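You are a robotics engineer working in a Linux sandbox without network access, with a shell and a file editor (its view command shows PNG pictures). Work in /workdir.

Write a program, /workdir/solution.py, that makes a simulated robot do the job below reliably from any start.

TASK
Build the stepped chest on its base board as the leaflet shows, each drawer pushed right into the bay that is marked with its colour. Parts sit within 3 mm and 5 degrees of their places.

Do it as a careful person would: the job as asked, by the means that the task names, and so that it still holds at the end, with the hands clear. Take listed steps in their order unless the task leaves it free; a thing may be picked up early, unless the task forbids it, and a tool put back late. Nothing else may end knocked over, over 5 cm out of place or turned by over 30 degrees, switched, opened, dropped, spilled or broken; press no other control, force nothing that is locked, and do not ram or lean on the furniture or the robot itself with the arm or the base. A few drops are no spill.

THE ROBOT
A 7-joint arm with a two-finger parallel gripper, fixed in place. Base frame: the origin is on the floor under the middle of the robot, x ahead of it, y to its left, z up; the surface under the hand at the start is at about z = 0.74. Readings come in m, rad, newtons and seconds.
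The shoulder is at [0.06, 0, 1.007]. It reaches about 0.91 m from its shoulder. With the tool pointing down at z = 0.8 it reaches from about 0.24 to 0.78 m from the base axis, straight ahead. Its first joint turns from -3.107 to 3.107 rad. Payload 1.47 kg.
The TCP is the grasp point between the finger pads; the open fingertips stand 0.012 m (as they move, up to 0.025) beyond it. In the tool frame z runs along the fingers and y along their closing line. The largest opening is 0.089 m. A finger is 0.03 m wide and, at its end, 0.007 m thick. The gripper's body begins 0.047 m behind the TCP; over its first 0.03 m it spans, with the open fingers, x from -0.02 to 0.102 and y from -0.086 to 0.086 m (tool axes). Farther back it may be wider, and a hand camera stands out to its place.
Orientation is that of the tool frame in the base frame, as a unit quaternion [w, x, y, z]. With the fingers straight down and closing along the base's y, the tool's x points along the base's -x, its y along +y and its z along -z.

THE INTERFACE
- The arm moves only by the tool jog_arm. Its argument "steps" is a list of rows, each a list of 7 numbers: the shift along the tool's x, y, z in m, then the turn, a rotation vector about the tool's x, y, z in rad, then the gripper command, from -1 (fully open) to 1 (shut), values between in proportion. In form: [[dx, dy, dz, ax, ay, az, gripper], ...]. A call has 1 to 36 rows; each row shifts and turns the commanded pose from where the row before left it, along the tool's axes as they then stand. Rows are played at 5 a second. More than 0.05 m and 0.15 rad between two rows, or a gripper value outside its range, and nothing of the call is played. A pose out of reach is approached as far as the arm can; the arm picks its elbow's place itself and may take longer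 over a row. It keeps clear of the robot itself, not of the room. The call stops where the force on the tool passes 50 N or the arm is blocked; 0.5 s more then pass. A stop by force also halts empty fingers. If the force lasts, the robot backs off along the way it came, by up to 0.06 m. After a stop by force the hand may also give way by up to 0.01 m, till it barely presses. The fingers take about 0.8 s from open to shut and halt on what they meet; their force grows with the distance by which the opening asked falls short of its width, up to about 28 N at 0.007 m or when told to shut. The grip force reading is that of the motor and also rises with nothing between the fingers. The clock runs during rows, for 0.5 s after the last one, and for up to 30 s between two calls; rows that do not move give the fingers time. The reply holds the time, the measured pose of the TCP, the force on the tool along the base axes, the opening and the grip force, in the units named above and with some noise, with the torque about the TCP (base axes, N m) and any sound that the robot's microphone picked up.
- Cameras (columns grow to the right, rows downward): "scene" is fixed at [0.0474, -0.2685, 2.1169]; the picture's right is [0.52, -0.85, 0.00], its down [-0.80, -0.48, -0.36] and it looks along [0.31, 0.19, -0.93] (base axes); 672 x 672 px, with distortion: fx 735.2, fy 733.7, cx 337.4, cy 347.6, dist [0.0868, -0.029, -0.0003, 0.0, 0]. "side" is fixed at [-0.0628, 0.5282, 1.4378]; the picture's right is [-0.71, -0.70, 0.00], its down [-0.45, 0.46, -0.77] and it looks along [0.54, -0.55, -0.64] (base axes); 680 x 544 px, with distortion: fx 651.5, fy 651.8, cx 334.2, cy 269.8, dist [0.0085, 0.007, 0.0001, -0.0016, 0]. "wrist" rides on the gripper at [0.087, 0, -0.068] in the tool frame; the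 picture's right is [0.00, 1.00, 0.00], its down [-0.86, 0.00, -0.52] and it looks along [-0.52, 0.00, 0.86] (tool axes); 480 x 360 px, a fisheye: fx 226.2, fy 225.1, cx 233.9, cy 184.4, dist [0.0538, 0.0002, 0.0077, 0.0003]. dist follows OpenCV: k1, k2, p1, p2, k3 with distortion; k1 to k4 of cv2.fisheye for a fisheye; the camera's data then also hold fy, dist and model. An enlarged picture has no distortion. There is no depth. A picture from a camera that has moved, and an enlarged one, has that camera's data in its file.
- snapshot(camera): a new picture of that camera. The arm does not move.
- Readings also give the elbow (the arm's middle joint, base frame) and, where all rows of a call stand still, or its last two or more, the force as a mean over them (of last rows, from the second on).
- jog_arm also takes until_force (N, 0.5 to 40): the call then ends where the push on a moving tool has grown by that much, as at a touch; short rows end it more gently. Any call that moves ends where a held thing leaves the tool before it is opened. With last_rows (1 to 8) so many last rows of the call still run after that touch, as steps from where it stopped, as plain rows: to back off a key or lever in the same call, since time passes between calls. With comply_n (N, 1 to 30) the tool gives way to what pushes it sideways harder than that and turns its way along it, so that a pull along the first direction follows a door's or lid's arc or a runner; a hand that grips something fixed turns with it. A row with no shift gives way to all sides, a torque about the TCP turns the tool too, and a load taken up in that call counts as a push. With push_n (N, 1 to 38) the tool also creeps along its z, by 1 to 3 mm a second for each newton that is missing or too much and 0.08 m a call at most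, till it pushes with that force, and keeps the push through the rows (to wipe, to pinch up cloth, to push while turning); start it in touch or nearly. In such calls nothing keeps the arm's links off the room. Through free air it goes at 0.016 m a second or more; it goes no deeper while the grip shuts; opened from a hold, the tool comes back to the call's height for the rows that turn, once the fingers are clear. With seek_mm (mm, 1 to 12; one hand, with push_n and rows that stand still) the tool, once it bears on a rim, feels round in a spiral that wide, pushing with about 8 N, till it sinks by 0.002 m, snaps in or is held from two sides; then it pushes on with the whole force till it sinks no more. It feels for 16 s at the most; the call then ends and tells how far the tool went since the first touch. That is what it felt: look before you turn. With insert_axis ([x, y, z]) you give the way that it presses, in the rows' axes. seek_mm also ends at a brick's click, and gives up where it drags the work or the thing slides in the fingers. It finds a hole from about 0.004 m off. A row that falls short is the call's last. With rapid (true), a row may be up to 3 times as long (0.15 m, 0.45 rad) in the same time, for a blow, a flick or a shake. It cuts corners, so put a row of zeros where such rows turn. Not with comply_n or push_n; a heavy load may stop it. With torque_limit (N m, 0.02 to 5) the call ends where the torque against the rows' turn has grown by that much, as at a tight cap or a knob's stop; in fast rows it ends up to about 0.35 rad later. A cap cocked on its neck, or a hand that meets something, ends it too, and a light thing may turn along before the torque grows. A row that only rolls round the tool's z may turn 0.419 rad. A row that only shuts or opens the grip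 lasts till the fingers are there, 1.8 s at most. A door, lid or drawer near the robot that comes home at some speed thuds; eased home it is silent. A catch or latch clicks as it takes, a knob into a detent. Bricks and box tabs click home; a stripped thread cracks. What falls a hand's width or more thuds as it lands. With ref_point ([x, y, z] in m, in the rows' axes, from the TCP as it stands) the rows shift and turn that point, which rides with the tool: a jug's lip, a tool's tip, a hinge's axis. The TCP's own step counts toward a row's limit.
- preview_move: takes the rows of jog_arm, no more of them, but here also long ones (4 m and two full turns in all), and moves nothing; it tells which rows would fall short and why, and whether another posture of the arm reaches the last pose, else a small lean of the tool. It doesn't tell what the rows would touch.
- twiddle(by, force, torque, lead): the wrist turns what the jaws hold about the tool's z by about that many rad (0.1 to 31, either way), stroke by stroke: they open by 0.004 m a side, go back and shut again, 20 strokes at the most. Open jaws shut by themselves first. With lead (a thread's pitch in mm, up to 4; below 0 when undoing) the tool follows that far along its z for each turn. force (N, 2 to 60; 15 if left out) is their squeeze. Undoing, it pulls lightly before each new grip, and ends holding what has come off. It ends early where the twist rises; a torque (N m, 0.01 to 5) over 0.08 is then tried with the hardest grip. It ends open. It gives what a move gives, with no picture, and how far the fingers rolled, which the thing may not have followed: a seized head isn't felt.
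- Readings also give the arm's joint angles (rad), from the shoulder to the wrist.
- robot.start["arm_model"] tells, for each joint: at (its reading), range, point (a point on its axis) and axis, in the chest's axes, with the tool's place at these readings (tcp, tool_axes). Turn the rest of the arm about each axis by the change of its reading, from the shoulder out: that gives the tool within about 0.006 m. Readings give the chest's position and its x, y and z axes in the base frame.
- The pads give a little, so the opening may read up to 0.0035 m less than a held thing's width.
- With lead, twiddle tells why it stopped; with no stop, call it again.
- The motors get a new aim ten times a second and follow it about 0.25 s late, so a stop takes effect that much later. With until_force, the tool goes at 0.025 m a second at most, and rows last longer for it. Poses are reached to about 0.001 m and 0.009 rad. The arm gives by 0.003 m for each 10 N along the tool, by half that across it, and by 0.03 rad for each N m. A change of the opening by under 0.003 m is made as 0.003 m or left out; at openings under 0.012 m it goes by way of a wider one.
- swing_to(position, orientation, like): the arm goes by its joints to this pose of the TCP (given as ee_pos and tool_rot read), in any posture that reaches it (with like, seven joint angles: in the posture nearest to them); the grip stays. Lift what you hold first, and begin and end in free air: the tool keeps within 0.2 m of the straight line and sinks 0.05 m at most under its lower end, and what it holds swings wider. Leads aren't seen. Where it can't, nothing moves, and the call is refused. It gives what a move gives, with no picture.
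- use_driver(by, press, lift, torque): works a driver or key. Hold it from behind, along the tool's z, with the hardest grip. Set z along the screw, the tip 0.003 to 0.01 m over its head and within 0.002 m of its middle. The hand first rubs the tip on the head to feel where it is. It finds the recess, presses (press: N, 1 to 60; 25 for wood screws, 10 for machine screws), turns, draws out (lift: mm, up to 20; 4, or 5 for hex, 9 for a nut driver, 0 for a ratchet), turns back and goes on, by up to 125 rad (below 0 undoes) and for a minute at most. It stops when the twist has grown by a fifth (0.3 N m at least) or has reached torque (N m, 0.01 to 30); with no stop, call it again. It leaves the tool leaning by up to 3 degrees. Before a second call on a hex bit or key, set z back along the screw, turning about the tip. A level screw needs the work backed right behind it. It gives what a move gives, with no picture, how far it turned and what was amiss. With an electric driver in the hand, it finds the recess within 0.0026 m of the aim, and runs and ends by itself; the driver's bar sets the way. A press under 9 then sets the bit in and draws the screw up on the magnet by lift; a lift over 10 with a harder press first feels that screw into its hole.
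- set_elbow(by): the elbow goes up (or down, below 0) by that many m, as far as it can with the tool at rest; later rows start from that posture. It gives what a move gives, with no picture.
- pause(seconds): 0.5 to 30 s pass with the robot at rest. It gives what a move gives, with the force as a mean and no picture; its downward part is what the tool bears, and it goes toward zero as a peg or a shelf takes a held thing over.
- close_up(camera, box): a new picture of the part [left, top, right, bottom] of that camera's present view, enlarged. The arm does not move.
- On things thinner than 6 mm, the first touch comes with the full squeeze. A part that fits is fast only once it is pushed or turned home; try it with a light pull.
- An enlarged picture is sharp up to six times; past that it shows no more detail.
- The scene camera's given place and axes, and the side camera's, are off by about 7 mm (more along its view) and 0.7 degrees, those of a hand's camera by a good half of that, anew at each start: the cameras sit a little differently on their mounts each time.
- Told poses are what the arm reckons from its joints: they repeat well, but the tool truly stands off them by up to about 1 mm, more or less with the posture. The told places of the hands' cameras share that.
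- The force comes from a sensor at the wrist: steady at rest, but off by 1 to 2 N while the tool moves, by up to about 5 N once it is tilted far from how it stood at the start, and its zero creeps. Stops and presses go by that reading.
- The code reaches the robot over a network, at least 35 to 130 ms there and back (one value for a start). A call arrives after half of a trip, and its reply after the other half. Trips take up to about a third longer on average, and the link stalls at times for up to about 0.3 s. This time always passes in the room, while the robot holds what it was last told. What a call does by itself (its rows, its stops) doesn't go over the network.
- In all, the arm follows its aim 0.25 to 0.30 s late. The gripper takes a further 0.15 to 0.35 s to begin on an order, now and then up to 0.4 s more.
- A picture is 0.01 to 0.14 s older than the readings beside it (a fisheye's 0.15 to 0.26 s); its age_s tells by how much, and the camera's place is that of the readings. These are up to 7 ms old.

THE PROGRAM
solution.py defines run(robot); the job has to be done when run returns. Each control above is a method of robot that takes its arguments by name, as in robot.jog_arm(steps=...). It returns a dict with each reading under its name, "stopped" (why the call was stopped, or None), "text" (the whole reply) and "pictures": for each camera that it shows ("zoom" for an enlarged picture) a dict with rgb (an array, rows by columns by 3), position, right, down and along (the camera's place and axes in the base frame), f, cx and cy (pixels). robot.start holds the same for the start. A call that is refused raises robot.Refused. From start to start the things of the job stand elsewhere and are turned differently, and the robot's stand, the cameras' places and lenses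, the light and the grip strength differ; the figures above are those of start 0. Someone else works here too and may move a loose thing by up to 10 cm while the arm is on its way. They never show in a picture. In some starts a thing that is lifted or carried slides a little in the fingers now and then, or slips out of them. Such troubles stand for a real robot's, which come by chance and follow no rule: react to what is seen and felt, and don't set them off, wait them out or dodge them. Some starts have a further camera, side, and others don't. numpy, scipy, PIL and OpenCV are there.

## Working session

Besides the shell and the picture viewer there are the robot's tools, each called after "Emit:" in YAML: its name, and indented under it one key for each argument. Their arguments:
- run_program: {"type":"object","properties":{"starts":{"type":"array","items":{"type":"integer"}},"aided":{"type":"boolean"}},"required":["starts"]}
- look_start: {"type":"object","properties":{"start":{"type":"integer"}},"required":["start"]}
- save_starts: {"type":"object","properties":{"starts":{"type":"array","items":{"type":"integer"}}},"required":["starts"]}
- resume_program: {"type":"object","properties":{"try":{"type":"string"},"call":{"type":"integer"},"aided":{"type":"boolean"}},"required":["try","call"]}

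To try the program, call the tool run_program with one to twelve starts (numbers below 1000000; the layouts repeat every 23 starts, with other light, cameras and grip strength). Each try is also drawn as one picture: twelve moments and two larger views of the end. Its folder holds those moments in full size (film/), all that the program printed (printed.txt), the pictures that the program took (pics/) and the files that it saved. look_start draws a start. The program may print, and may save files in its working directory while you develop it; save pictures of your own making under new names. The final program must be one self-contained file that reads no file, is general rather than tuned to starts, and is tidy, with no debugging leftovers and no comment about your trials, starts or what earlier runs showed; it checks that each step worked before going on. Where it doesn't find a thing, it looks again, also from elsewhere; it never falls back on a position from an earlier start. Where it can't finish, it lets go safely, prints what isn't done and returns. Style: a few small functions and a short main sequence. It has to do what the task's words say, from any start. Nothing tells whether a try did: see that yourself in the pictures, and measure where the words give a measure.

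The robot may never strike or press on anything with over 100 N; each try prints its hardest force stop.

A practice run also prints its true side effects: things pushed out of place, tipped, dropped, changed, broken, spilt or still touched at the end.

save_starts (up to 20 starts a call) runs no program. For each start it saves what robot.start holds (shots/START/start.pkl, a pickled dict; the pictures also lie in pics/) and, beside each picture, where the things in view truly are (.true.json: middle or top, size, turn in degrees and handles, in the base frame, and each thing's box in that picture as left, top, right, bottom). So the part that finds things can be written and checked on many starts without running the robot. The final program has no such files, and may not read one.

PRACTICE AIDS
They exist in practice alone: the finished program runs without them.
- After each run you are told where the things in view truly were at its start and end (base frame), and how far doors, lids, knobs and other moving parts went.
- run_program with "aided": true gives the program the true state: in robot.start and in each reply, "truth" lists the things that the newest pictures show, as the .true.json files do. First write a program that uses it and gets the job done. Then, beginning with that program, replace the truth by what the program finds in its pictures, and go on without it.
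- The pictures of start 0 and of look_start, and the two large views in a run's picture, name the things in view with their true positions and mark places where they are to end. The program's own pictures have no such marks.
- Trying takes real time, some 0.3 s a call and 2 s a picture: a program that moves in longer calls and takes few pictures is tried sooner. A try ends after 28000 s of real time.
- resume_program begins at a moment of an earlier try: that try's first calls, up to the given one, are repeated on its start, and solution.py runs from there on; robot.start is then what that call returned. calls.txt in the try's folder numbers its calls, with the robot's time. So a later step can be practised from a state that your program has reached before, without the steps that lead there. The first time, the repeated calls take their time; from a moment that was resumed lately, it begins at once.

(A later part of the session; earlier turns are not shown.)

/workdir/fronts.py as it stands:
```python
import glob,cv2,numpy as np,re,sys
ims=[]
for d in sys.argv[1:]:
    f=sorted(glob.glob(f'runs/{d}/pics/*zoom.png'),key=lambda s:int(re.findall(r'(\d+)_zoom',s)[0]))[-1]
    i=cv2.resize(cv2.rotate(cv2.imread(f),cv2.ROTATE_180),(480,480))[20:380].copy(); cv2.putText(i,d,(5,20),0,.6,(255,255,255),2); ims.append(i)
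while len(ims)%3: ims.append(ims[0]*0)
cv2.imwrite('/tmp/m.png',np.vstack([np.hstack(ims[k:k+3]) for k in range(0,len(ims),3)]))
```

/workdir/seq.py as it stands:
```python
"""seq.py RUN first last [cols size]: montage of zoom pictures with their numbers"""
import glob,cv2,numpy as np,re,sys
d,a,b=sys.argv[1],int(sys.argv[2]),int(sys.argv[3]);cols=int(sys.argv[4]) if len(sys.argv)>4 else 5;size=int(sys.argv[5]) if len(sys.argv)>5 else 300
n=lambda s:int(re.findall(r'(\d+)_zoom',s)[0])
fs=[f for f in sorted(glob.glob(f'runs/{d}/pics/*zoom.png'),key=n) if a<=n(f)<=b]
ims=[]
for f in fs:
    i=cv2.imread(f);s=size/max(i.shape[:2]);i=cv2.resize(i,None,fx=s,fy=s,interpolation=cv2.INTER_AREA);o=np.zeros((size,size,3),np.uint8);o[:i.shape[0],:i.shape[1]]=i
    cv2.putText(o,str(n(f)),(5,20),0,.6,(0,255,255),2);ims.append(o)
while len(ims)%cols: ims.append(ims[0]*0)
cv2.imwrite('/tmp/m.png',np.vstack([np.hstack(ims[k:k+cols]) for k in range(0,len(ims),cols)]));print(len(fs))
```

Emit:
run_program:
  starts: [70,72,73,74,76,77,78,79,80,81,82,83]

```text
start 70: the program ran to its end; ended at 1449 s after 836 calls; force stops 0; side effects: none; picture: runs/086_start70/film.png
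truly, at the start (base frame, m): tall end upright middle [0.748, 0.235, 0.819], turned -66.0 degrees; tall inner upright middle [0.789, 0.142, 0.819], turned -66.0 degrees; medium upright middle [0.729, 0.279, 0.797], turned -66.0 degrees; short upright middle [0.768, 0.189, 0.775], turned -66.0 degrees; tall back panel middle [0.712, -0.211, 0.807], turned -100.0 degrees; medium back panel middle [0.724, -0.142, 0.787], turned -100.0 degrees; short back panel middle [0.699, -0.28, 0.775], turned -100.0 degrees; wide top board middle [0.396, 0.358, 0.764], turned -89.0 degrees; narrow top board middle [0.398, 0.255, 0.764], turned -89.0 degrees; narrow top board middle [0.4, 0.162, 0.764], turned -89.0 degrees; crest strip middle [0.687, -0.348, 0.77], turned -100.0 degrees; blue chest drawer middle [0.54, -0.307, 0.758], turned -34.0 degrees; shelf board middle [0.555, 0.4, 0.763], turned -91.0 degrees; blue chest drawer middle [0.419, -0.243, 0.758], turned -92.0 degrees; shelf board middle [0.553, 0.315, 0.763], turned -91.0 degrees; blue chest drawer middle [0.403, -0.454, 0.758], turned -84.0 degrees
truly, at the end (base frame, m): tall end upright middle [0.566, 0.056, 0.819], turned -90.0 degrees; tall inner upright middle [0.566, -0.003, 0.819], turned -90.0 degrees; medium upright middle [0.566, -0.06, 0.797], turned -90.0 degrees; short upright middle [0.565, -0.115, 0.775], turned -90.0 degrees; tall back panel middle [0.603, 0.028, 0.821], turned -90.0 degrees; medium back panel middle [0.603, -0.029, 0.799], turned -90.0 degrees; short back panel middle [0.603, -0.087, 0.777], turned -90.0 degrees; wide top board middle [0.566, 0.027, 0.888], turned -90.0 degrees; narrow top board middle [0.566, -0.035, 0.844], turned -90.0 degrees; narrow top board middle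 [0.566, -0.092, 0.8], turned -91.0 degrees; crest strip middle [0.594, 0.027, 0.9], turned -90.0 degrees; blue chest drawer middle [0.555, 0.027, 0.82], turned -90.0 degrees; shelf board middle [0.561, 0.028, 0.843], turned -90.0 degrees; blue chest drawer middle [0.555, 0.027, 0.864], turned -90.0 degrees; shelf board middle [0.561, -0.03, 0.799], turned -90.0 degrees; blue chest drawer middle [0.555, 0.027, 0.776], turned -90.0 degrees
Trouble with the left bay drawer: it is not where it was.

start 72: the program ran to its end; ended at 1343 s after 729 calls; force stops 0; side effects: none; picture: runs/086_start72/film.png
truly, at the start (base frame, m): tall end upright middle [0.764, 0.299, 0.819], turned -55.0 degrees; tall inner upright middle [0.823, 0.216, 0.819], turned -55.0 degrees; medium upright middle [0.736, 0.338, 0.797], turned -55.0 degrees; short upright middle [0.793, 0.258, 0.775], turned -55.0 degrees; tall back panel middle [0.673, -0.248, 0.807], turned -94.0 degrees; medium back panel middle [0.678, -0.178, 0.787], turned -94.0 degrees; short back panel middle [0.669, -0.318, 0.775], turned -94.0 degrees; wide top board middle [0.394, 0.438, 0.764], turned -91.0 degrees; narrow top board middle [0.393, 0.335, 0.764], turned -91.0 degrees; narrow top board middle [0.391, 0.242, 0.764], turned -91.0 degrees; crest strip middle [0.664, -0.388, 0.77], turned -94.0 degrees; blue chest drawer middle [0.559, -0.197, 0.758], turned -91.0 degrees; shelf board middle [0.564, 0.478, 0.763], turned -77.0 degrees; blue chest drawer middle [0.436, -0.123, 0.758], turned 84.0 degrees; shelf board middle [0.584, 0.395, 0.763], turned -77.0 degrees; blue chest drawer middle [0.399, -0.358, 0.758], turned -72.0 degrees
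truly, at the end (base frame, m): tall end upright middle [0.566, 0.156, 0.819], turned -90.0 degrees; tall inner upright middle [0.566, 0.096, 0.819], turned -90.0 degrees; medium upright middle [0.566, 0.039, 0.797], turned -90.0 degrees; short upright middle [0.566, -0.016, 0.775], turned -90.0 degrees; tall back panel middle [0.603, 0.127, 0.821], turned -90.0 degrees; medium back panel middle [0.603, 0.07, 0.799], turned -90.0 degrees; short back panel middle [0.603, 0.013, 0.777], turned -90.0 degrees; wide top board middle [0.566, 0.127, 0.888], turned -90.0 degrees; narrow top board middle [0.566, 0.064, 0.844], turned -90.0 degrees; narrow top board middle [0.565, 0.007, 0.8], turned -89.0 degrees; crest strip middle [0.595, 0.128, 0.9], turned -90.0 degrees; blue chest drawer middle [0.555, 0.126, 0.776], turned -90.0 degrees; shelf board middle [0.562, 0.127, 0.843], turned -90.0 degrees; blue chest drawer middle [0.555, 0.127, 0.82], turned -90.0 degrees; shelf board middle [0.562, 0.07, 0.799], turned -90.0 degrees; blue chest drawer middle [0.555, 0.127, 0.864], turned -90.0 degrees

start 73: the program ran to its end; ended at 1432 s after 799 calls; force stops 0; side effects: none; picture: runs/086_start73/film.png
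truly, at the start (base frame, m): tall end upright middle [0.724, 0.332, 0.819], turned -102.0 degrees; tall inner upright middle [0.704, 0.232, 0.819], turned -102.0 degrees; medium upright middle [0.734, 0.379, 0.797], turned -102.0 degrees; short upright middle [0.714, 0.283, 0.775], turned -102.0 degrees; tall back panel middle [0.668, -0.298, 0.807], turned -90.0 degrees; medium back panel middle [0.669, -0.228, 0.787], turned -90.0 degrees; short back panel middle [0.668, -0.368, 0.775], turned -90.0 degrees; wide top board middle [0.373, 0.389, 0.764], turned -81.0 degrees; narrow top board middle [0.389, 0.287, 0.764], turned -81.0 degrees; narrow top board middle [0.403, 0.195, 0.764], turned -81.0 degrees; crest strip middle [0.668, -0.438, 0.77], turned -90.0 degrees; blue chest drawer middle [0.549, -0.27, 0.758], turned -78.0 degrees; shelf board middle [0.582, 0.393, 0.763], turned -106.0 degrees; blue chest drawer middle [0.412, -0.121, 0.758], turned -75.0 degrees; shelf board middle [0.558, 0.312, 0.763], turned -106.0 degrees; blue chest drawer middle [0.434, -0.404, 0.758], turned -73.0 degrees
truly, at the end (base frame, m): tall end upright middle [0.566, 0.106, 0.819], turned -90.0 degrees; tall inner upright middle [0.566, 0.047, 0.819], turned -90.0 degrees; medium upright middle [0.566, -0.01, 0.797], turned -90.0 degrees; short upright middle [0.566, -0.065, 0.775], turned -90.0 degrees; tall back panel middle [0.603, 0.078, 0.821], turned -90.0 degrees; medium back panel middle [0.603, 0.021, 0.799], turned -90.0 degrees; short back panel middle [0.603, -0.036, 0.777], turned 90.0 degrees; wide top board middle [0.566, 0.078, 0.888], turned -90.0 degrees; narrow top board middle [0.566, 0.015, 0.844], turned -90.0 degrees; narrow top board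 middle [0.566, -0.042, 0.8], turned -90.0 degrees; crest strip middle [0.595, 0.077, 0.9], turned -89.0 degrees; blue chest drawer middle [0.554, 0.078, 0.776], turned -90.0 degrees; shelf board middle [0.562, 0.021, 0.799], turned -90.0 degrees; blue chest drawer middle [0.555, 0.078, 0.82], turned -90.0 degrees; shelf board middle [0.561, 0.078, 0.799], turned -90.0 degrees; blue chest drawer middle [0.555, 0.078, 0.864], turned -90.0 degrees
Trouble with the left bay drawer: it slipped out of the fingers.
Trouble with the middle bay drawer: it slipped out of the fingers.

start 74: the program ran to its end; ended at 1269 s after 715 calls; force stops 0; side effects: none; picture: runs/086_start74/film.png
truly, at the start (base frame, m): tall end upright middle [0.662, 0.192, 0.819], turned -61.0 degrees; tall inner upright middle [0.712, 0.103, 0.819], turned -61.0 degrees; medium upright middle [0.639, 0.234, 0.797], turned -61.0 degrees; short upright middle [0.687, 0.148, 0.775], turned -61.0 degrees; tall back panel middle [0.604, -0.389, 0.807], turned -89.0 degrees; medium back panel middle [0.603, -0.319, 0.787], turned -89.0 degrees; short back panel middle [0.605, -0.459, 0.775], turned -89.0 degrees; wide top board middle [0.374, 0.235, 0.764], turned -100.0 degrees; narrow top board middle [0.357, 0.133, 0.764], turned -100.0 degrees; narrow top board middle [0.342, 0.042, 0.764], turned -100.0 degrees; crest strip middle [0.605, -0.529, 0.77], turned -89.0 degrees; blue chest drawer middle [0.489, -0.367, 0.758], turned -105.0 degrees; shelf board middle [0.481, 0.332, 0.763], turned -78.0 degrees; blue chest drawer middle [0.355, -0.236, 0.758], turned 173.0 degrees; shelf board middle [0.498, 0.249, 0.763], turned -78.0 degrees; blue chest drawer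 middle [0.376, -0.477, 0.758], turned 16.0 degrees
truly, at the end (base frame, m): tall end upright middle [0.516, 0.006, 0.819], turned -90.0 degrees; tall inner upright middle [0.516, -0.053, 0.819], turned -90.0 degrees; medium upright middle [0.516, -0.11, 0.797], turned -90.0 degrees; short upright middle [0.515, -0.165, 0.775], turned -90.0 degrees; tall back panel middle [0.553, -0.022, 0.821], turned -90.0 degrees; medium back panel middle [0.553, -0.079, 0.799], turned -90.0 degrees; short back panel middle [0.553, -0.136, 0.777], turned 90.0 degrees; wide top board middle [0.516, -0.022, 0.888], turned -90.0 degrees; narrow top board middle [0.516, -0.085, 0.844], turned -90.0 degrees; narrow top board middle [0.516, -0.142, 0.8], turned -90.0 degrees; crest strip middle [0.544, -0.023, 0.9], turned -90.0 degrees; blue chest drawer middle [0.505, -0.022, 0.82], turned -90.0 degrees; shelf board middle [0.511, -0.022, 0.843], turned -90.0 degrees; blue chest drawer middle [0.505, -0.022, 0.864], turned -90.0 degrees; shelf board middle [0.512, -0.079, 0.799], turned -90.0 degrees; blue chest drawer middle [0.505, -0.022, 0.776], turned -90.0 degrees

start 76: the program ran to its end; ended at 1305 s after 753 calls; force stops 0; side effects: none; picture: runs/086_start76/film.png
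truly, at the start (base frame, m): tall end upright middle [0.759, 0.162, 0.819], turned -80.0 degrees; tall inner upright middle [0.778, 0.062, 0.819], turned -80.0 degrees; medium upright middle [0.751, 0.209, 0.797], turned -80.0 degrees; short upright middle [0.768, 0.113, 0.775], turned -80.0 degrees; tall back panel middle [0.652, -0.364, 0.807], turned -94.0 degrees; medium back panel middle [0.657, -0.294, 0.787], turned -94.0 degrees; short back panel middle [0.648, -0.434, 0.775], turned -94.0 degrees; wide top board middle [0.389, 0.229, 0.764], turned -86.0 degrees; narrow top board middle [0.397, 0.126, 0.764], turned -86.0 degrees; narrow top board middle [0.403, 0.034, 0.764], turned -86.0 degrees; crest strip middle [0.643, -0.504, 0.77], turned -94.0 degrees; blue chest drawer middle [0.539, -0.386, 0.758], turned -85.0 degrees; shelf board middle [0.583, 0.288, 0.763], turned -75.0 degrees; blue chest drawer middle [0.43, -0.258, 0.758], turned -88.0 degrees; shelf board middle [0.605, 0.206, 0.763], turned -75.0 degrees; blue chest drawer middle [0.395, -0.493, 0.758], turned 158.0 degrees
truly, at the end (base frame, m): tall end upright middle [0.566, 0.006, 0.819], turned -90.0 degrees; tall inner upright middle [0.566, -0.053, 0.819], turned -90.0 degrees; medium upright middle [0.566, -0.11, 0.797], turned -90.0 degrees; short upright middle [0.566, -0.165, 0.775], turned -90.0 degrees; tall back panel middle [0.603, -0.022, 0.821], turned -90.0 degrees; medium back panel middle [0.603, -0.079, 0.799], turned -90.0 degrees; short back panel middle [0.603, -0.137, 0.777], turned 90.0 degrees; wide top board middle [0.566, -0.022, 0.888], turned -90.0 degrees; narrow top board middle [0.566, -0.085, 0.844], turned -90.0 degrees; narrow top board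 middle [0.565, -0.143, 0.8], turned -90.0 degrees; crest strip middle [0.593, -0.022, 0.9], turned -90.0 degrees; blue chest drawer middle [0.553, -0.023, 0.776], turned -90.0 degrees; shelf board middle [0.561, -0.08, 0.799], turned -90.0 degrees; blue chest drawer middle [0.555, -0.023, 0.864], turned -90.0 degrees; shelf board middle [0.56, -0.022, 0.799], turned -90.0 degrees; blue chest drawer middle [0.554, -0.023, 0.82], turned -90.0 degrees
Trouble with the middle bay drawer: it is not where it was.

start 77: the program ran to its end; ended at 1315 s after 737 calls; force stops 0; side effects: none; picture: runs/086_start77/film.png
truly, at the start (base frame, m): tall end upright middle [0.692, 0.076, 0.819], turned -54.0 degrees; tall inner upright middle [0.751, -0.007, 0.819], turned -54.0 degrees; medium upright middle [0.664, 0.115, 0.797], turned -54.0 degrees; short upright middle [0.721, 0.035, 0.775], turned -54.0 degrees; tall back panel middle [0.658, -0.327, 0.807], turned -100.0 degrees; medium back panel middle [0.67, -0.258, 0.787], turned -100.0 degrees; short back panel middle [0.646, -0.396, 0.775], turned -100.0 degrees; wide top board middle [0.367, 0.189, 0.764], turned -102.0 degrees; narrow top board middle [0.346, 0.088, 0.764], turned -102.0 degrees; narrow top board middle [0.328, -0.003, 0.764], turned -102.0 degrees; crest strip middle [0.634, -0.465, 0.77], turned -100.0 degrees; blue chest drawer middle [0.523, -0.404, 0.758], turned -93.0 degrees; shelf board middle [0.509, 0.233, 0.763], turned -103.0 degrees; blue chest drawer middle [0.361, -0.304, 0.758], turned -80.0 degrees; shelf board middle [0.489, 0.15, 0.763], turned -103.0 degrees; blue chest drawer middle [0.371, -0.556, 0.758], turned 61.0 degrees
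truly, at the end (base frame, m): tall end upright middle [0.516, -0.044, 0.819], turned -90.0 degrees; tall inner upright middle [0.516, -0.103, 0.819], turned -90.0 degrees; medium upright middle [0.516, -0.16, 0.797], turned -90.0 degrees; short upright middle [0.516, -0.215, 0.775], turned -90.0 degrees; tall back panel middle [0.553, -0.073, 0.821], turned -90.0 degrees; medium back panel middle [0.553, -0.13, 0.799], turned -90.0 degrees; short back panel middle [0.553, -0.187, 0.777], turned -90.0 degrees; wide top board middle [0.516, -0.073, 0.888], turned -90.0 degrees; narrow top board middle [0.516, -0.135, 0.844], turned -90.0 degrees; narrow top board middle [0.516, -0.193, 0.8], turned -90.0 degrees; crest strip middle [0.545, -0.073, 0.9], turned -90.0 degrees; blue chest drawer middle [0.504, -0.073, 0.82], turned -90.0 degrees; shelf board middle [0.511, -0.13, 0.799], turned -90.0 degrees; blue chest drawer middle [0.505, -0.073, 0.776], turned -90.0 degrees; shelf board middle [0.512, -0.073, 0.799], turned -90.0 degrees; blue chest drawer middle [0.505, -0.073, 0.864], turned -90.0 degrees

start 78: the program ran to its end; ended at 1527 s after 840 calls; force stops 0; side effects: none; picture: runs/086_start78/film.png
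truly, at the start (base frame, m): tall end upright middle [0.718, 0.119, 0.819], turned -68.0 degrees; tall inner upright middle [0.756, 0.024, 0.819], turned -68.0 degrees; medium upright middle [0.7, 0.163, 0.797], turned -68.0 degrees; short upright middle [0.737, 0.072, 0.775], turned -68.0 degrees; tall back panel middle [0.6, -0.383, 0.807], turned -86.0 degrees; medium back panel middle [0.596, -0.314, 0.787], turned -86.0 degrees; short back panel middle [0.605, -0.453, 0.775], turned -86.0 degrees; wide top board middle [0.358, 0.309, 0.764], turned -93.0 degrees; narrow top board middle [0.353, 0.206, 0.764], turned -93.0 degrees; narrow top board middle [0.349, 0.113, 0.764], turned -93.0 degrees; crest strip middle [0.61, -0.523, 0.77], turned -86.0 degrees; blue chest drawer middle [0.492, -0.354, 0.758], turned -89.0 degrees; shelf board middle [0.477, 0.262, 0.763], turned -60.0 degrees; blue chest drawer middle [0.387, -0.235, 0.758], turned -101.0 degrees; shelf board middle [0.52, 0.189, 0.763], turned -60.0 degrees; blue chest drawer middle [0.41, -0.489, 0.758], turned -87.0 degrees
truly, at the end (base frame, m): tall end upright middle [0.516, 0.005, 0.819], turned -90.0 degrees; tall inner upright middle [0.516, -0.054, 0.819], turned -90.0 degrees; medium upright middle [0.516, -0.111, 0.797], turned -90.0 degrees; short upright middle [0.516, -0.166, 0.775], turned -90.0 degrees; tall back panel middle [0.553, -0.023, 0.821], turned -90.0 degrees; medium back panel middle [0.553, -0.08, 0.799], turned -90.0 degrees; short back panel middle [0.553, -0.137, 0.777], turned -90.0 degrees; wide top board middle [0.516, -0.023, 0.888], turned -90.0 degrees; narrow top board middle [0.516, -0.143, 0.8], turned -90.0 degrees; narrow top board middle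 [0.527, -0.086, 0.848], turned -90.0 degrees; crest strip middle [0.544, -0.023, 0.9], turned -90.0 degrees; blue chest drawer middle [0.505, -0.023, 0.82], turned -90.0 degrees; shelf board middle [0.511, -0.023, 0.843], turned -90.0 degrees; blue chest drawer middle [0.505, -0.023, 0.776], turned -90.0 degrees; shelf board middle [0.511, -0.023, 0.799], turned -90.0 degrees; blue chest drawer middle [0.504, -0.023, 0.864], turned -90.0 degrees
Trouble with the middle bay drawer: it slipped out of the fingers.
Trouble with the crest strip: it slipped out of the fingers.

start 79: the program ran to its end; ended at 1197 s after 696 calls; force stops 0; side effects: none; picture: runs/086_start79/film.png
truly, at the start (base frame, m): tall end upright middle [0.741, 0.358, 0.819], turned -110.0 degrees; tall inner upright middle [0.707, 0.262, 0.819], turned -110.0 degrees; medium upright middle [0.758, 0.404, 0.797], turned -110.0 degrees; short upright middle [0.725, 0.311, 0.775], turned -110.0 degrees; tall back panel middle [0.61, -0.2, 0.807], turned -90.0 degrees; medium back panel middle [0.61, -0.13, 0.787], turned -90.0 degrees; short back panel middle [0.61, -0.27, 0.775], turned -90.0 degrees; wide top board middle [0.378, 0.487, 0.764], turned -90.0 degrees; narrow top board middle [0.379, 0.384, 0.764], turned -90.0 degrees; narrow top board middle [0.379, 0.291, 0.764], turned -90.0 degrees; crest strip middle [0.61, -0.34, 0.77], turned -90.0 degrees; blue chest drawer middle [0.497, -0.213, 0.758], turned -99.0 degrees; shelf board middle [0.499, 0.487, 0.763], turned -90.0 degrees; blue chest drawer middle [0.342, -0.001, 0.758], turned 54.0 degrees; shelf board middle [0.499, 0.402, 0.763], turned -90.0 degrees; blue chest drawer middle [0.395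, -0.346, 0.758], turned 79.0 degrees
truly, at the end (base frame, m): tall end upright middle [0.516, 0.156, 0.819], turned -90.0 degrees; tall inner upright middle [0.516, 0.097, 0.819], turned -90.0 degrees; medium upright middle [0.516, 0.04, 0.797], turned -90.0 degrees; short upright middle [0.516, -0.016, 0.775], turned -90.0 degrees; tall back panel middle [0.617, 0.014, 0.763], turned -84.0 degrees; medium back panel middle [0.61, -0.13, 0.787], turned -90.0 degrees; short back panel middle [0.61, -0.27, 0.775], turned -90.0 degrees; wide top board middle [0.378, 0.487, 0.764], turned -90.0 degrees; narrow top board middle [0.379, 0.384, 0.764], turned -90.0 degrees; narrow top board middle [0.379, 0.291, 0.764], turned -90.0 degrees; crest strip middle [0.61, -0.34, 0.77], turned -90.0 degrees; blue chest drawer middle [0.497, -0.213, 0.758], turned -99.0 degrees; shelf board middle [0.499, 0.487, 0.763], turned -90.0 degrees; blue chest drawer middle [0.342, -0.001, 0.758], turned 54.0 degrees; shelf board middle [0.499, 0.402, 0.763], turned -90.0 degrees; blue chest drawer middle [0.395, -0.346, 0.758], turned 79.0 degrees
Trouble with the tall back panel: it slipped out of the fingers.
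Stopped: it lies where the hand cannot get at it.
Not done: tall back panel, medium back panel, short back panel, narrow top board, narrow top board, wide top board, shelf board, shelf board, shelf board, left bay drawer, left bay drawer, left bay drawer, middle bay drawer, middle bay drawer, right bay drawer, crest strip

start 80: the program ran to its end; ended at 1450 s after 773 calls; force stops 0; side effects: none; picture: runs/086_start80/film.png
truly, at the start (base frame, m): tall end upright middle [0.669, 0.181, 0.819], turned -96.0 degrees; tall inner upright middle [0.658, 0.08, 0.819], turned -96.0 degrees; medium upright middle [0.674, 0.229, 0.797], turned -96.0 degrees; short upright middle [0.663, 0.132, 0.775], turned -96.0 degrees; tall back panel middle [0.632, -0.372, 0.807], turned -85.0 degrees; medium back panel middle [0.625, -0.302, 0.787], turned -85.0 degrees; short back panel middle [0.638, -0.442, 0.775], turned -85.0 degrees; wide top board middle [0.368, 0.327, 0.764], turned -98.0 degrees; narrow top board middle [0.354, 0.224, 0.764], turned -98.0 degrees; narrow top board middle [0.342, 0.132, 0.764], turned -98.0 degrees; crest strip middle [0.645, -0.512, 0.77], turned -85.0 degrees; blue chest drawer middle [0.531, -0.364, 0.758], turned -95.0 degrees; shelf board middle [0.479, 0.346, 0.763], turned -86.0 degrees; blue chest drawer middle [0.385, -0.284, 0.758], turned -68.0 degrees; shelf board middle [0.484, 0.261, 0.763], turned -86.0 degrees; blue chest drawer middle [0.354, -0.455, 0.758], turned -112.0 degrees
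truly, at the end (base frame, m): tall end upright middle [0.516, 0.005, 0.819], turned -90.0 degrees; tall inner upright middle [0.516, -0.054, 0.819], turned -90.0 degrees; medium upright middle [0.515, -0.111, 0.797], turned -90.0 degrees; short upright middle [0.515, -0.166, 0.775], turned -90.0 degrees; tall back panel middle [0.553, -0.023, 0.821], turned -90.0 degrees; medium back panel middle [0.553, -0.08, 0.799], turned -90.0 degrees; short back panel middle [0.553, -0.138, 0.777], turned 90.0 degrees; wide top board middle [0.515, -0.023, 0.888], turned -90.0 degrees; narrow top board middle [0.515, -0.143, 0.8], turned -90.0 degrees; narrow top board middle [0.515, -0.086, 0.844], turned -90.0 degrees; crest strip middle [0.544, -0.023, 0.9], turned -90.0 degrees; blue chest drawer middle [0.504, -0.023, 0.82], turned -90.0 degrees; shelf board middle [0.511, -0.08, 0.799], turned -90.0 degrees; blue chest drawer middle [0.504, -0.023, 0.776], turned -90.0 degrees; shelf board middle [0.511, -0.024, 0.799], turned -90.0 degrees; blue chest drawer middle [0.505, -0.023, 0.864], turned -90.0 degrees
Trouble with the left bay drawer: it slipped out of the fingers.

start 81: the program ran to its end; ended at 1328 s after 706 calls; force stops 0; side effects: none; picture: runs/086_start81/film.png
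truly, at the start (base frame, m): tall end upright middle [0.64, 0.15, 0.819], turned -109.0 degrees; tall inner upright middle [0.606, 0.054, 0.819], turned -109.0 degrees; medium upright middle [0.656, 0.195, 0.797], turned -109.0 degrees; short upright middle [0.624, 0.103, 0.775], turned -109.0 degrees; tall back panel middle [0.611, -0.407, 0.807], turned -91.0 degrees; medium back panel middle [0.612, -0.337, 0.787], turned -91.0 degrees; short back panel middle [0.609, -0.477, 0.775], turned -91.0 degrees; wide top board middle [0.336, 0.274, 0.764], turned -93.0 degrees; narrow top board middle [0.331, 0.171, 0.764], turned -93.0 degrees; narrow top board middle [0.326, 0.078, 0.764], turned -93.0 degrees; crest strip middle [0.608, -0.547, 0.77], turned -91.0 degrees; blue chest drawer middle [0.513, -0.417, 0.758], turned -70.0 degrees; shelf board middle [0.456, 0.226, 0.763], turned -88.0 degrees; blue chest drawer middle [0.366, -0.3, 0.758], turned 90.0 degrees; shelf board middle [0.459, 0.141, 0.763], turned -88.0 degrees; blue chest drawer middle [0.375, -0.514, 0.758], turned -118.0 degrees
truly, at the end (base frame, m): tall end upright middle [0.516, -0.044, 0.819], turned -90.0 degrees; tall inner upright middle [0.516, -0.103, 0.819], turned -90.0 degrees; medium upright middle [0.516, -0.16, 0.797], turned -90.0 degrees; short upright middle [0.515, -0.215, 0.775], turned -90.0 degrees; tall back panel middle [0.553, -0.072, 0.821], turned -90.0 degrees; medium back panel middle [0.553, -0.129, 0.799], turned -90.0 degrees; short back panel middle [0.552, -0.187, 0.777], turned 90.0 degrees; wide top board middle [0.515, -0.072, 0.888], turned -90.0 degrees; narrow top board middle [0.516, -0.135, 0.844], turned -90.0 degrees; narrow top board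 middle [0.515, -0.192, 0.8], turned -90.0 degrees; crest strip middle [0.543, -0.072, 0.9], turned -90.0 degrees; blue chest drawer middle [0.505, -0.072, 0.82], turned -90.0 degrees; shelf board middle [0.51, -0.072, 0.799], turned -89.0 degrees; blue chest drawer middle [0.505, -0.073, 0.864], turned -90.0 degrees; shelf board middle [0.511, -0.072, 0.843], turned -90.0 degrees; blue chest drawer middle [0.505, -0.072, 0.776], turned -90.0 degrees

start 82: the program ran to its end; ended at 1365 s after 783 calls; force stops 0; side effects: none; picture: runs/086_start82/film.png
truly, at the start (base frame, m): tall end upright middle [0.72, 0.221, 0.819], turned -74.0 degrees; tall inner upright middle [0.748, 0.123, 0.819], turned -74.0 degrees; medium upright middle [0.707, 0.267, 0.797], turned -74.0 degrees; short upright middle [0.734, 0.173, 0.775], turned -74.0 degrees; tall back panel middle [0.691, -0.315, 0.807], turned -86.0 degrees; medium back panel middle [0.686, -0.246, 0.787], turned -86.0 degrees; short back panel middle [0.696, -0.385, 0.775], turned -86.0 degrees; wide top board middle [0.41, 0.351, 0.764], turned -96.0 degrees; narrow top board middle [0.4, 0.248, 0.764], turned -96.0 degrees; narrow top board middle [0.39, 0.156, 0.764], turned -96.0 degrees; crest strip middle [0.701, -0.455, 0.77], turned -86.0 degrees; blue chest drawer middle [0.585, -0.312, 0.758], turned -81.0 degrees; shelf board middle [0.548, 0.331, 0.763], turned -93.0 degrees; blue chest drawer middle [0.421, -0.166, 0.758], turned -115.0 degrees; shelf board middle [0.544, 0.246, 0.763], turned -93.0 degrees; blue chest drawer middle [0.466, -0.427, 0.758], turned -76.0 degrees
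truly, at the end (base frame, m): tall end upright middle [0.566, 0.056, 0.819], turned -90.0 degrees; tall inner upright middle [0.566, -0.003, 0.819], turned -90.0 degrees; medium upright middle [0.566, -0.06, 0.797], turned -90.0 degrees; short upright middle [0.566, -0.115, 0.775], turned -90.0 degrees; tall back panel middle [0.603, 0.027, 0.821], turned 90.0 degrees; medium back panel middle [0.603, -0.03, 0.799], turned -90.0 degrees; short back panel middle [0.603, -0.087, 0.777], turned 90.0 degrees; wide top board middle [0.566, 0.027, 0.888], turned -90.0 degrees; narrow top board middle [0.566, -0.092, 0.8], turned -90.0 degrees; narrow top board middle [0.566, -0.036, 0.844], turned -91.0 degrees; crest strip middle [0.594, 0.027, 0.9], turned -90.0 degrees; blue chest drawer middle [0.555, 0.027, 0.82], turned -90.0 degrees; shelf board middle [0.561, -0.03, 0.799], turned -90.0 degrees; blue chest drawer middle [0.554, 0.027, 0.776], turned -90.0 degrees; shelf board middle [0.56, 0.027, 0.799], turned -90.0 degrees; blue chest drawer middle [0.555, 0.027, 0.864], turned -90.0 degrees
Trouble with the left bay drawer: it is not where it was.

start 83: the program ran to its end; ended at 1459 s after 849 calls; force stops 0; side effects: none; picture: runs/086_start83/film.png
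truly, at the start (base frame, m): tall end upright middle [0.749, 0.221, 0.819], turned -119.0 degrees; tall inner upright middle [0.7, 0.131, 0.819], turned -119.0 degrees; medium upright middle [0.773, 0.263, 0.797], turned -119.0 degrees; short upright middle [0.725, 0.177, 0.775], turned -119.0 degrees; tall back panel middle [0.62, -0.278, 0.807], turned -87.0 degrees; medium back panel middle [0.615, -0.208, 0.787], turned -87.0 degrees; short back panel middle [0.624, -0.347, 0.775], turned -87.0 degrees; wide top board middle [0.354, 0.432, 0.764], turned -96.0 degrees; narrow top board middle [0.343, 0.33, 0.764], turned -96.0 degrees; narrow top board middle [0.333, 0.237, 0.764], turned -96.0 degrees; crest strip middle [0.628, -0.417, 0.77], turned -87.0 degrees; blue chest drawer middle [0.489, -0.29, 0.758], turned -98.0 degrees; shelf board middle [0.525, 0.398, 0.763], turned -75.0 degrees; blue chest drawer middle [0.381, -0.185, 0.758], turned -75.0 degrees; shelf board middle [0.548, 0.316, 0.763], turned -75.0 degrees; blue chest drawer middle [0.381, -0.411, 0.758], turned -61.0 degrees
truly, at the end (base frame, m): tall end upright middle [0.516, 0.106, 0.819], turned -90.0 degrees; tall inner upright middle [0.516, 0.047, 0.819], turned -90.0 degrees; medium upright middle [0.516, -0.01, 0.797], turned -90.0 degrees; short upright middle [0.515, -0.065, 0.775], turned -90.0 degrees; tall back panel middle [0.553, 0.077, 0.821], turned -90.0 degrees; medium back panel middle [0.553, 0.02, 0.799], turned -90.0 degrees; short back panel middle [0.553, -0.037, 0.777], turned -91.0 degrees; wide top board middle [0.516, 0.077, 0.888], turned -90.0 degrees; narrow top board middle [0.516, 0.015, 0.844], turned -90.0 degrees; narrow top board middle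 [0.515, -0.042, 0.8], turned -90.0 degrees; crest strip middle [0.544, 0.077, 0.9], turned -91.0 degrees; blue chest drawer middle [0.505, 0.077, 0.776], turned -90.0 degrees; shelf board middle [0.511, 0.02, 0.799], turned -90.0 degrees; blue chest drawer middle [0.505, 0.077, 0.864], turned -90.0 degrees; shelf board middle [0.511, 0.077, 0.799], turned -90.0 degrees; blue chest drawer middle [0.505, 0.077, 0.82], turned -90.0 degrees
Trouble with the shelf board: it slipped out of the fingers.
Trouble with the shelf board: the fingers met something.
Trouble with the left bay drawer: it slipped out of the fingers.
```

```bash
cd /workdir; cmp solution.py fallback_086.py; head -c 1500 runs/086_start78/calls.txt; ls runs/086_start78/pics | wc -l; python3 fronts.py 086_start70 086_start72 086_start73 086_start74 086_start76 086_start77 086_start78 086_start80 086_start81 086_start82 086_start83
```

```text
1 3.6 s swing_to
2 4.8 s jog_arm
3 4.9 s close_up
4 11.3 s jog_arm
5 11.3 s close_up
6 14.7 s jog_arm
7 14.8 s close_up
8 19.4 s jog_arm
9 19.4 s close_up
10 23.0 s jog_arm
11 23.1 s close_up
12 26.0 s jog_arm
13 26.1 s close_up
14 30.9 s jog_arm
15 30.9 s close_up
16 34.3 s jog_arm
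17 34.4 s close_up
18 37.0 s jog_arm
19 40.2 s swing_to
20 41.5 s jog_arm
21 41.5 s close_up
22 41.6 s close_up
23 43.6 s swing_to
24 44.9 s jog_arm
25 44.9 s close_up
26 45.0 s close_up
27 47.6 s swing_to
28 49.6 s jog_arm
29 49.6 s close_up
30 49.7 s close_up
31 59.5 s swing_to
32 61.8 s jog_arm
33 61.8 s close_up
34 61.9 s close_up
35 62.0 s close_up
36 62.1 s close_up
37 62.2 s close_up
38 64.2 s jog_arm
39 66.5 s swing_to
40 68.8 s jog_arm
41 68.8 s close_up
42 68.9 s close_up
43 69.0 s close_up
44 69.1 s close_up
45 69.2 s close_up
46 73.5 s jog_arm
47 75.2 s swing_to
48 77.4 s jog_arm
49 77.5 s close_up
50 77.6 s close_up
51 77.7 s close_up
52 77.8 s close_up
53 77.9 s close_up
54 80.0 s jog_arm
55 82.2 s swing_to
56 84.5 s jog_arm
57 84.5 s close_up
58 84.6 s close_up
59 84.7 s close_up
60 84.8 s close_up
61 84.9 s close_up
62 87.7 s jog_arm
63 93.2 s swing_to
64 95.4 s jog_arm
65 95.5 s close_up
66 96.7 s jog_arm
67 98.7 s jog_arm
68 100.7 s jog_arm
69 102.7 s jog_arm
70 102.9 s preview_move
71 106.5 s jog_arm
72 108.1 s jog_arm
73 108.2 s close_up
74 112.4 s close_up
75 113.6 s jog_arm
76 115.0 s jog_arm
77 116.2 s jog_arm
78 117.4 s jog_arm
79 118.7 s jog_arm
80 118.7 s close_up
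81 125.352
```

View /tmp/m.png

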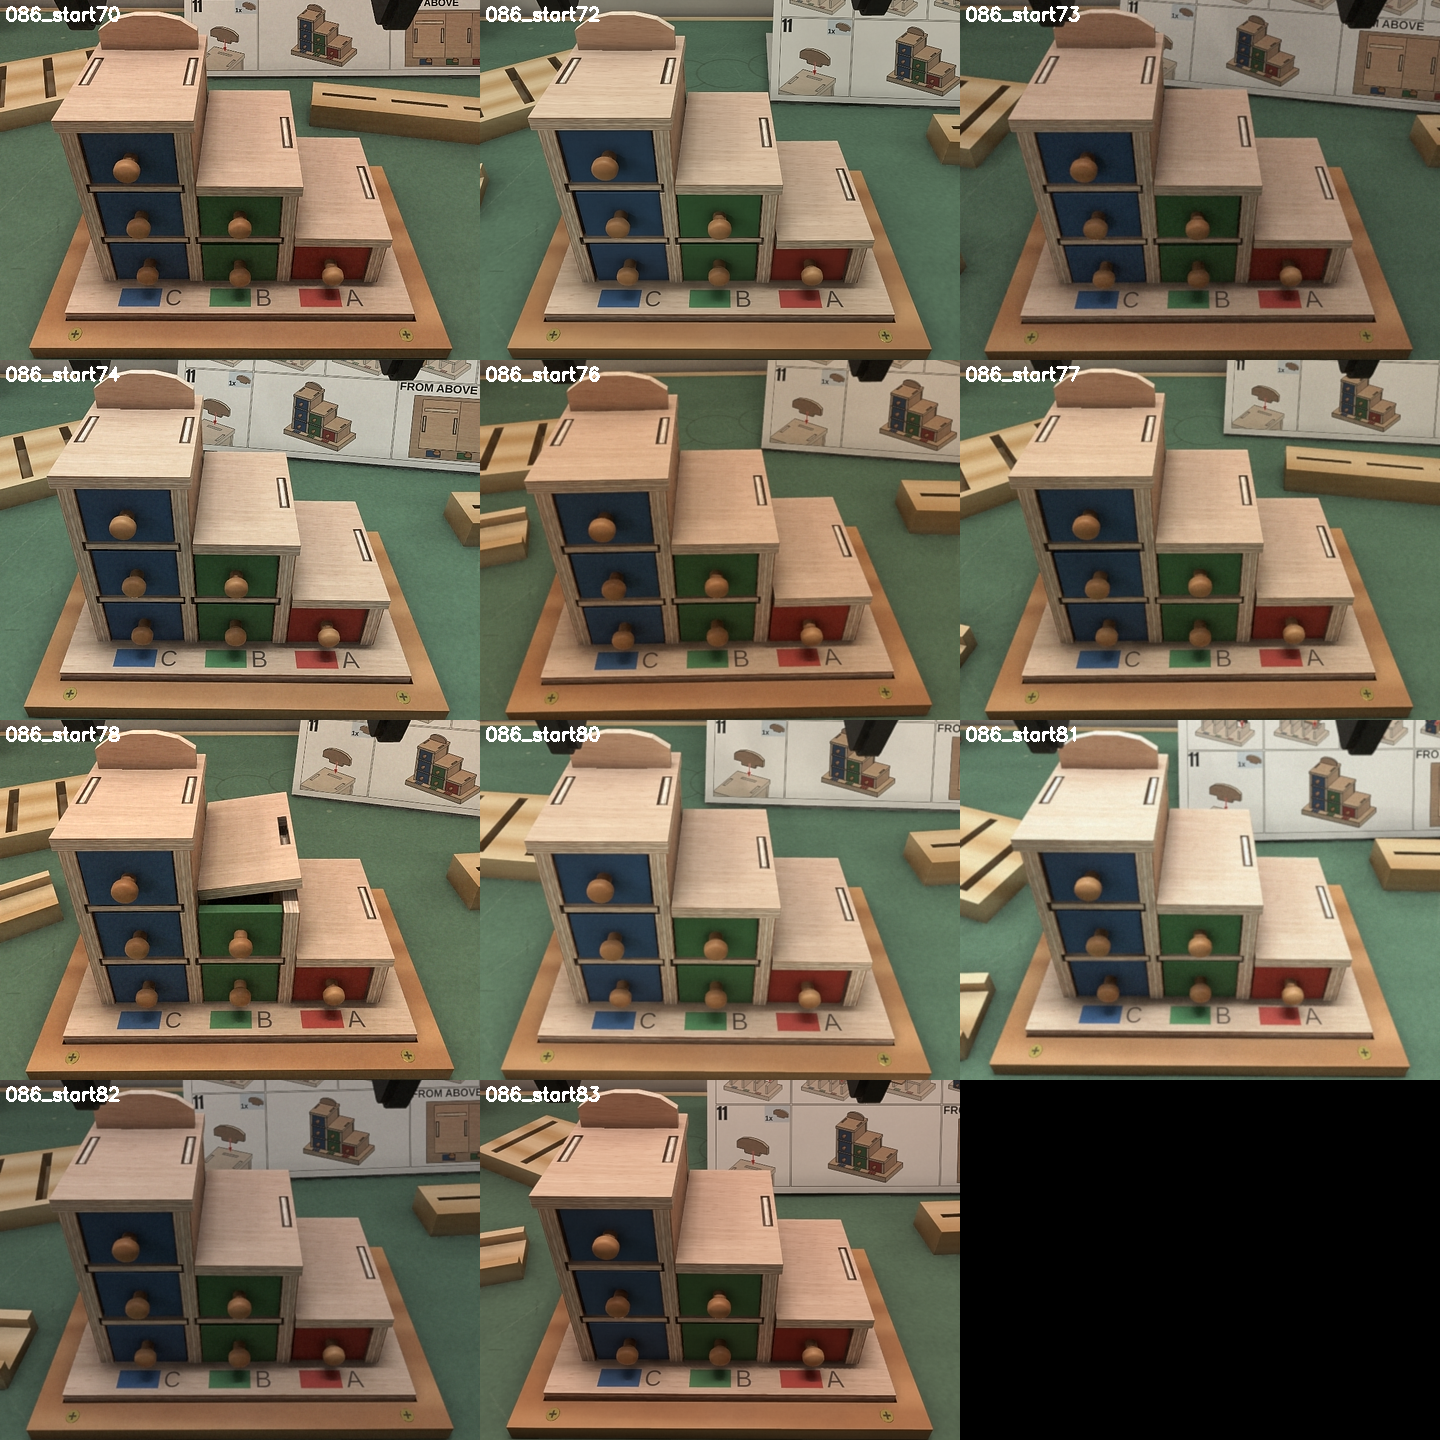

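View /workdir/runs/086_start79/film.png

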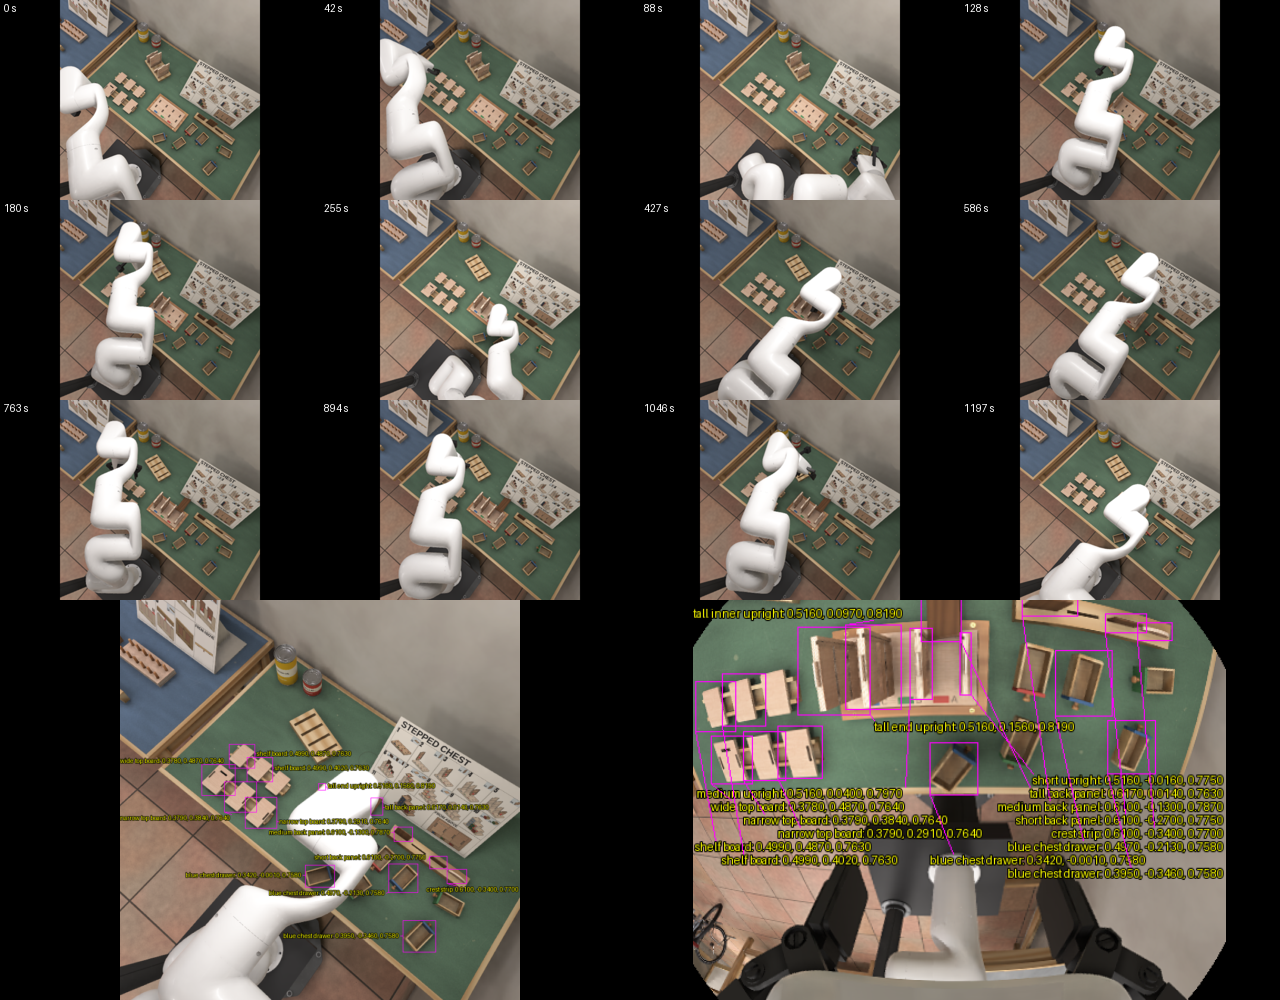

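```bash
cd /workdir; ls runs/086_start78/pics | grep zoom.png | sed 's/_zoom.png//' | sort -n | tr '\n' ' ' | tail -c 700; echo; grep -c close_up runs/086_start78/calls.txt; cat runs/086_start78/printed.txt | head; ls runs/086_start78/pics | tail -5; cat off.py
```

```text
003 006 008 011 013 016 018 021 026 027 030 031 035 036 040 041 042 043 044 049 050 051 052 053 058 059 060 061 062 067 068 069 070 071 077 087 088 096 102 107 117 118 130 136 142 151 152 159 165 171 180 181 190 195 200 209 210 214 220 225 230 239 240 251 258 263 268 277 278 284 292 296 302 313 314 317 332 338 349 350 353 367 373 381 382 395 400 406 414 415 422 434 439 448 449 453 463 469 478 479 486 497 502 511 512 516 526 531 540 541 545 555 561 569 570 576 586 592 605 608 611 614 617 621 624 627 630 633 637 645 646 653 664 669 678 679 691 703 708 716 717 720 731 736 748 751 755 758 761 764 767 770 773 776 780 791 792 796 804 807 810 813 816 820 829 830 839 847 850 853 856 859 890 
173
Trouble with the middle bay drawer: it slipped out of the fingers.
Trouble with the crest strip: it slipped out of the fingers.
856_zoom.png
859_zoom.json
859_zoom.png
890_zoom.json
890_zoom.png
"""offline: a finished unaided run's calibration and pictures.  R=Run('070_start63'); R.view(n,opening)"""
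import glob,re,json,pickle,os,sys
sys.path.insert(0,'/workdir')
import numpy as np,cv2
from skills import *
np.set_printoptions(suppress=True,precision=1,linewidth=200)
class Run:
    def __init__(s,run):
        s.run=run;k=int(run.split('start')[1]);s.start=pickle.load(open(f'/workdir/shots/{k}/start.pkl','rb'))
        s.ns=sorted(int(re.findall(r'(\d+)_zoom',f)[0]) for f in glob.glob(f'/workdir/runs/{run}/pics/*zoom.png'))
        class R: start=s.start;Refused=ValueError
        s.arm=Arm(R);s.eye=Eye(s.arm);c=f'/tmp/cal_{run}.pkl'
        if os.path.exists(c): s.chest,s.eye.error=pickle.load(open(c,'rb'))
        else:
            it=iter(s.ns);s.arm.travel=s.arm.move=lambda *a,**k:None;s.eye.look=lambda *a:s.view(next(it))
            s.chest=calibrate(s.arm,s.eye);pickle.dump((s.chest,s.eye.error),open(c,'wb'))
    def view(s,n,opening=88.8):
        f=f'/workdir/runs/{s.run}/pics/{n:03d}_zoom';p=json.load(open(f+'.json'));p['rgb']=cv2.imread(f+'.png')[...,::-1].copy()
        s.arm.opening=opening;return View(p,s.eye)
    def place(s,k): return s.chest@shift(*PLAN[k].place)
    def solids(s,k): return [(s.chest@shift(z=-18),TABLE.blocks),(s.chest,BASE.blocks),(s.chest,UNDERLAY.blocks)]+[(s.place(j),PLAN[j].shape.blocks) for j in range(k)]
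    def tool(s,n): return inv(s.chest)@s.view(n).tool
def draw(view,items,size=500):
    im=view.rgb[...,::-1].copy();k=size/max(im.shape[:2]);im=cv2.resize(im,None,fx=k,fy=k,interpolation=cv2.INTER_CUBIC)
    for shape,T,bl,col in items:
        for p in edge_points(view,shape,T,bl)[1]: cv2.circle(im,tuple(np.rint((p+.5)*k-.5).astype(int)),1,col,-1)
    o=np.zeros((size,size,3),np.uint8);o[:im.shape[0],:im.shape[1]]=im[:size,:size];return o
def sheet(ims,cols,f='/tmp/m.png'):
    ims=list(ims)
    while len(ims)%cols: ims.append(ims[0]*0)
    cv2.imwrite(f,np.vstack([np.hstack(ims[k:k+cols]) for k in range(0,len(ims),cols)]))
def stocked(run):
    """the bench after take_stock, from the run's pictures"""
    import devrun,io,contextlib
    c=f'/tmp/bench_{run}.pkl'
    if not os.path.exists(c):
        R=Run(run);b=Bench(R.arm,PLAN);R.eye=b.eye;it=iter(R.ns);b.arm.travel=b.arm.move=lambda *a,**k:None;b.eye.look=lambda *a:R.view(next(it))
        b.take_stock()
        devrun.P(open(c,'wb')).dump({k:v for k,v in b.__dict__.items() if k not in('arm','eye','wanted')})
    return devrun.U(open(c,'rb')).load()
```

```bash
cd /workdir; python3 seq.py 086_start78 570 735 6 280
```

```text
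29
```

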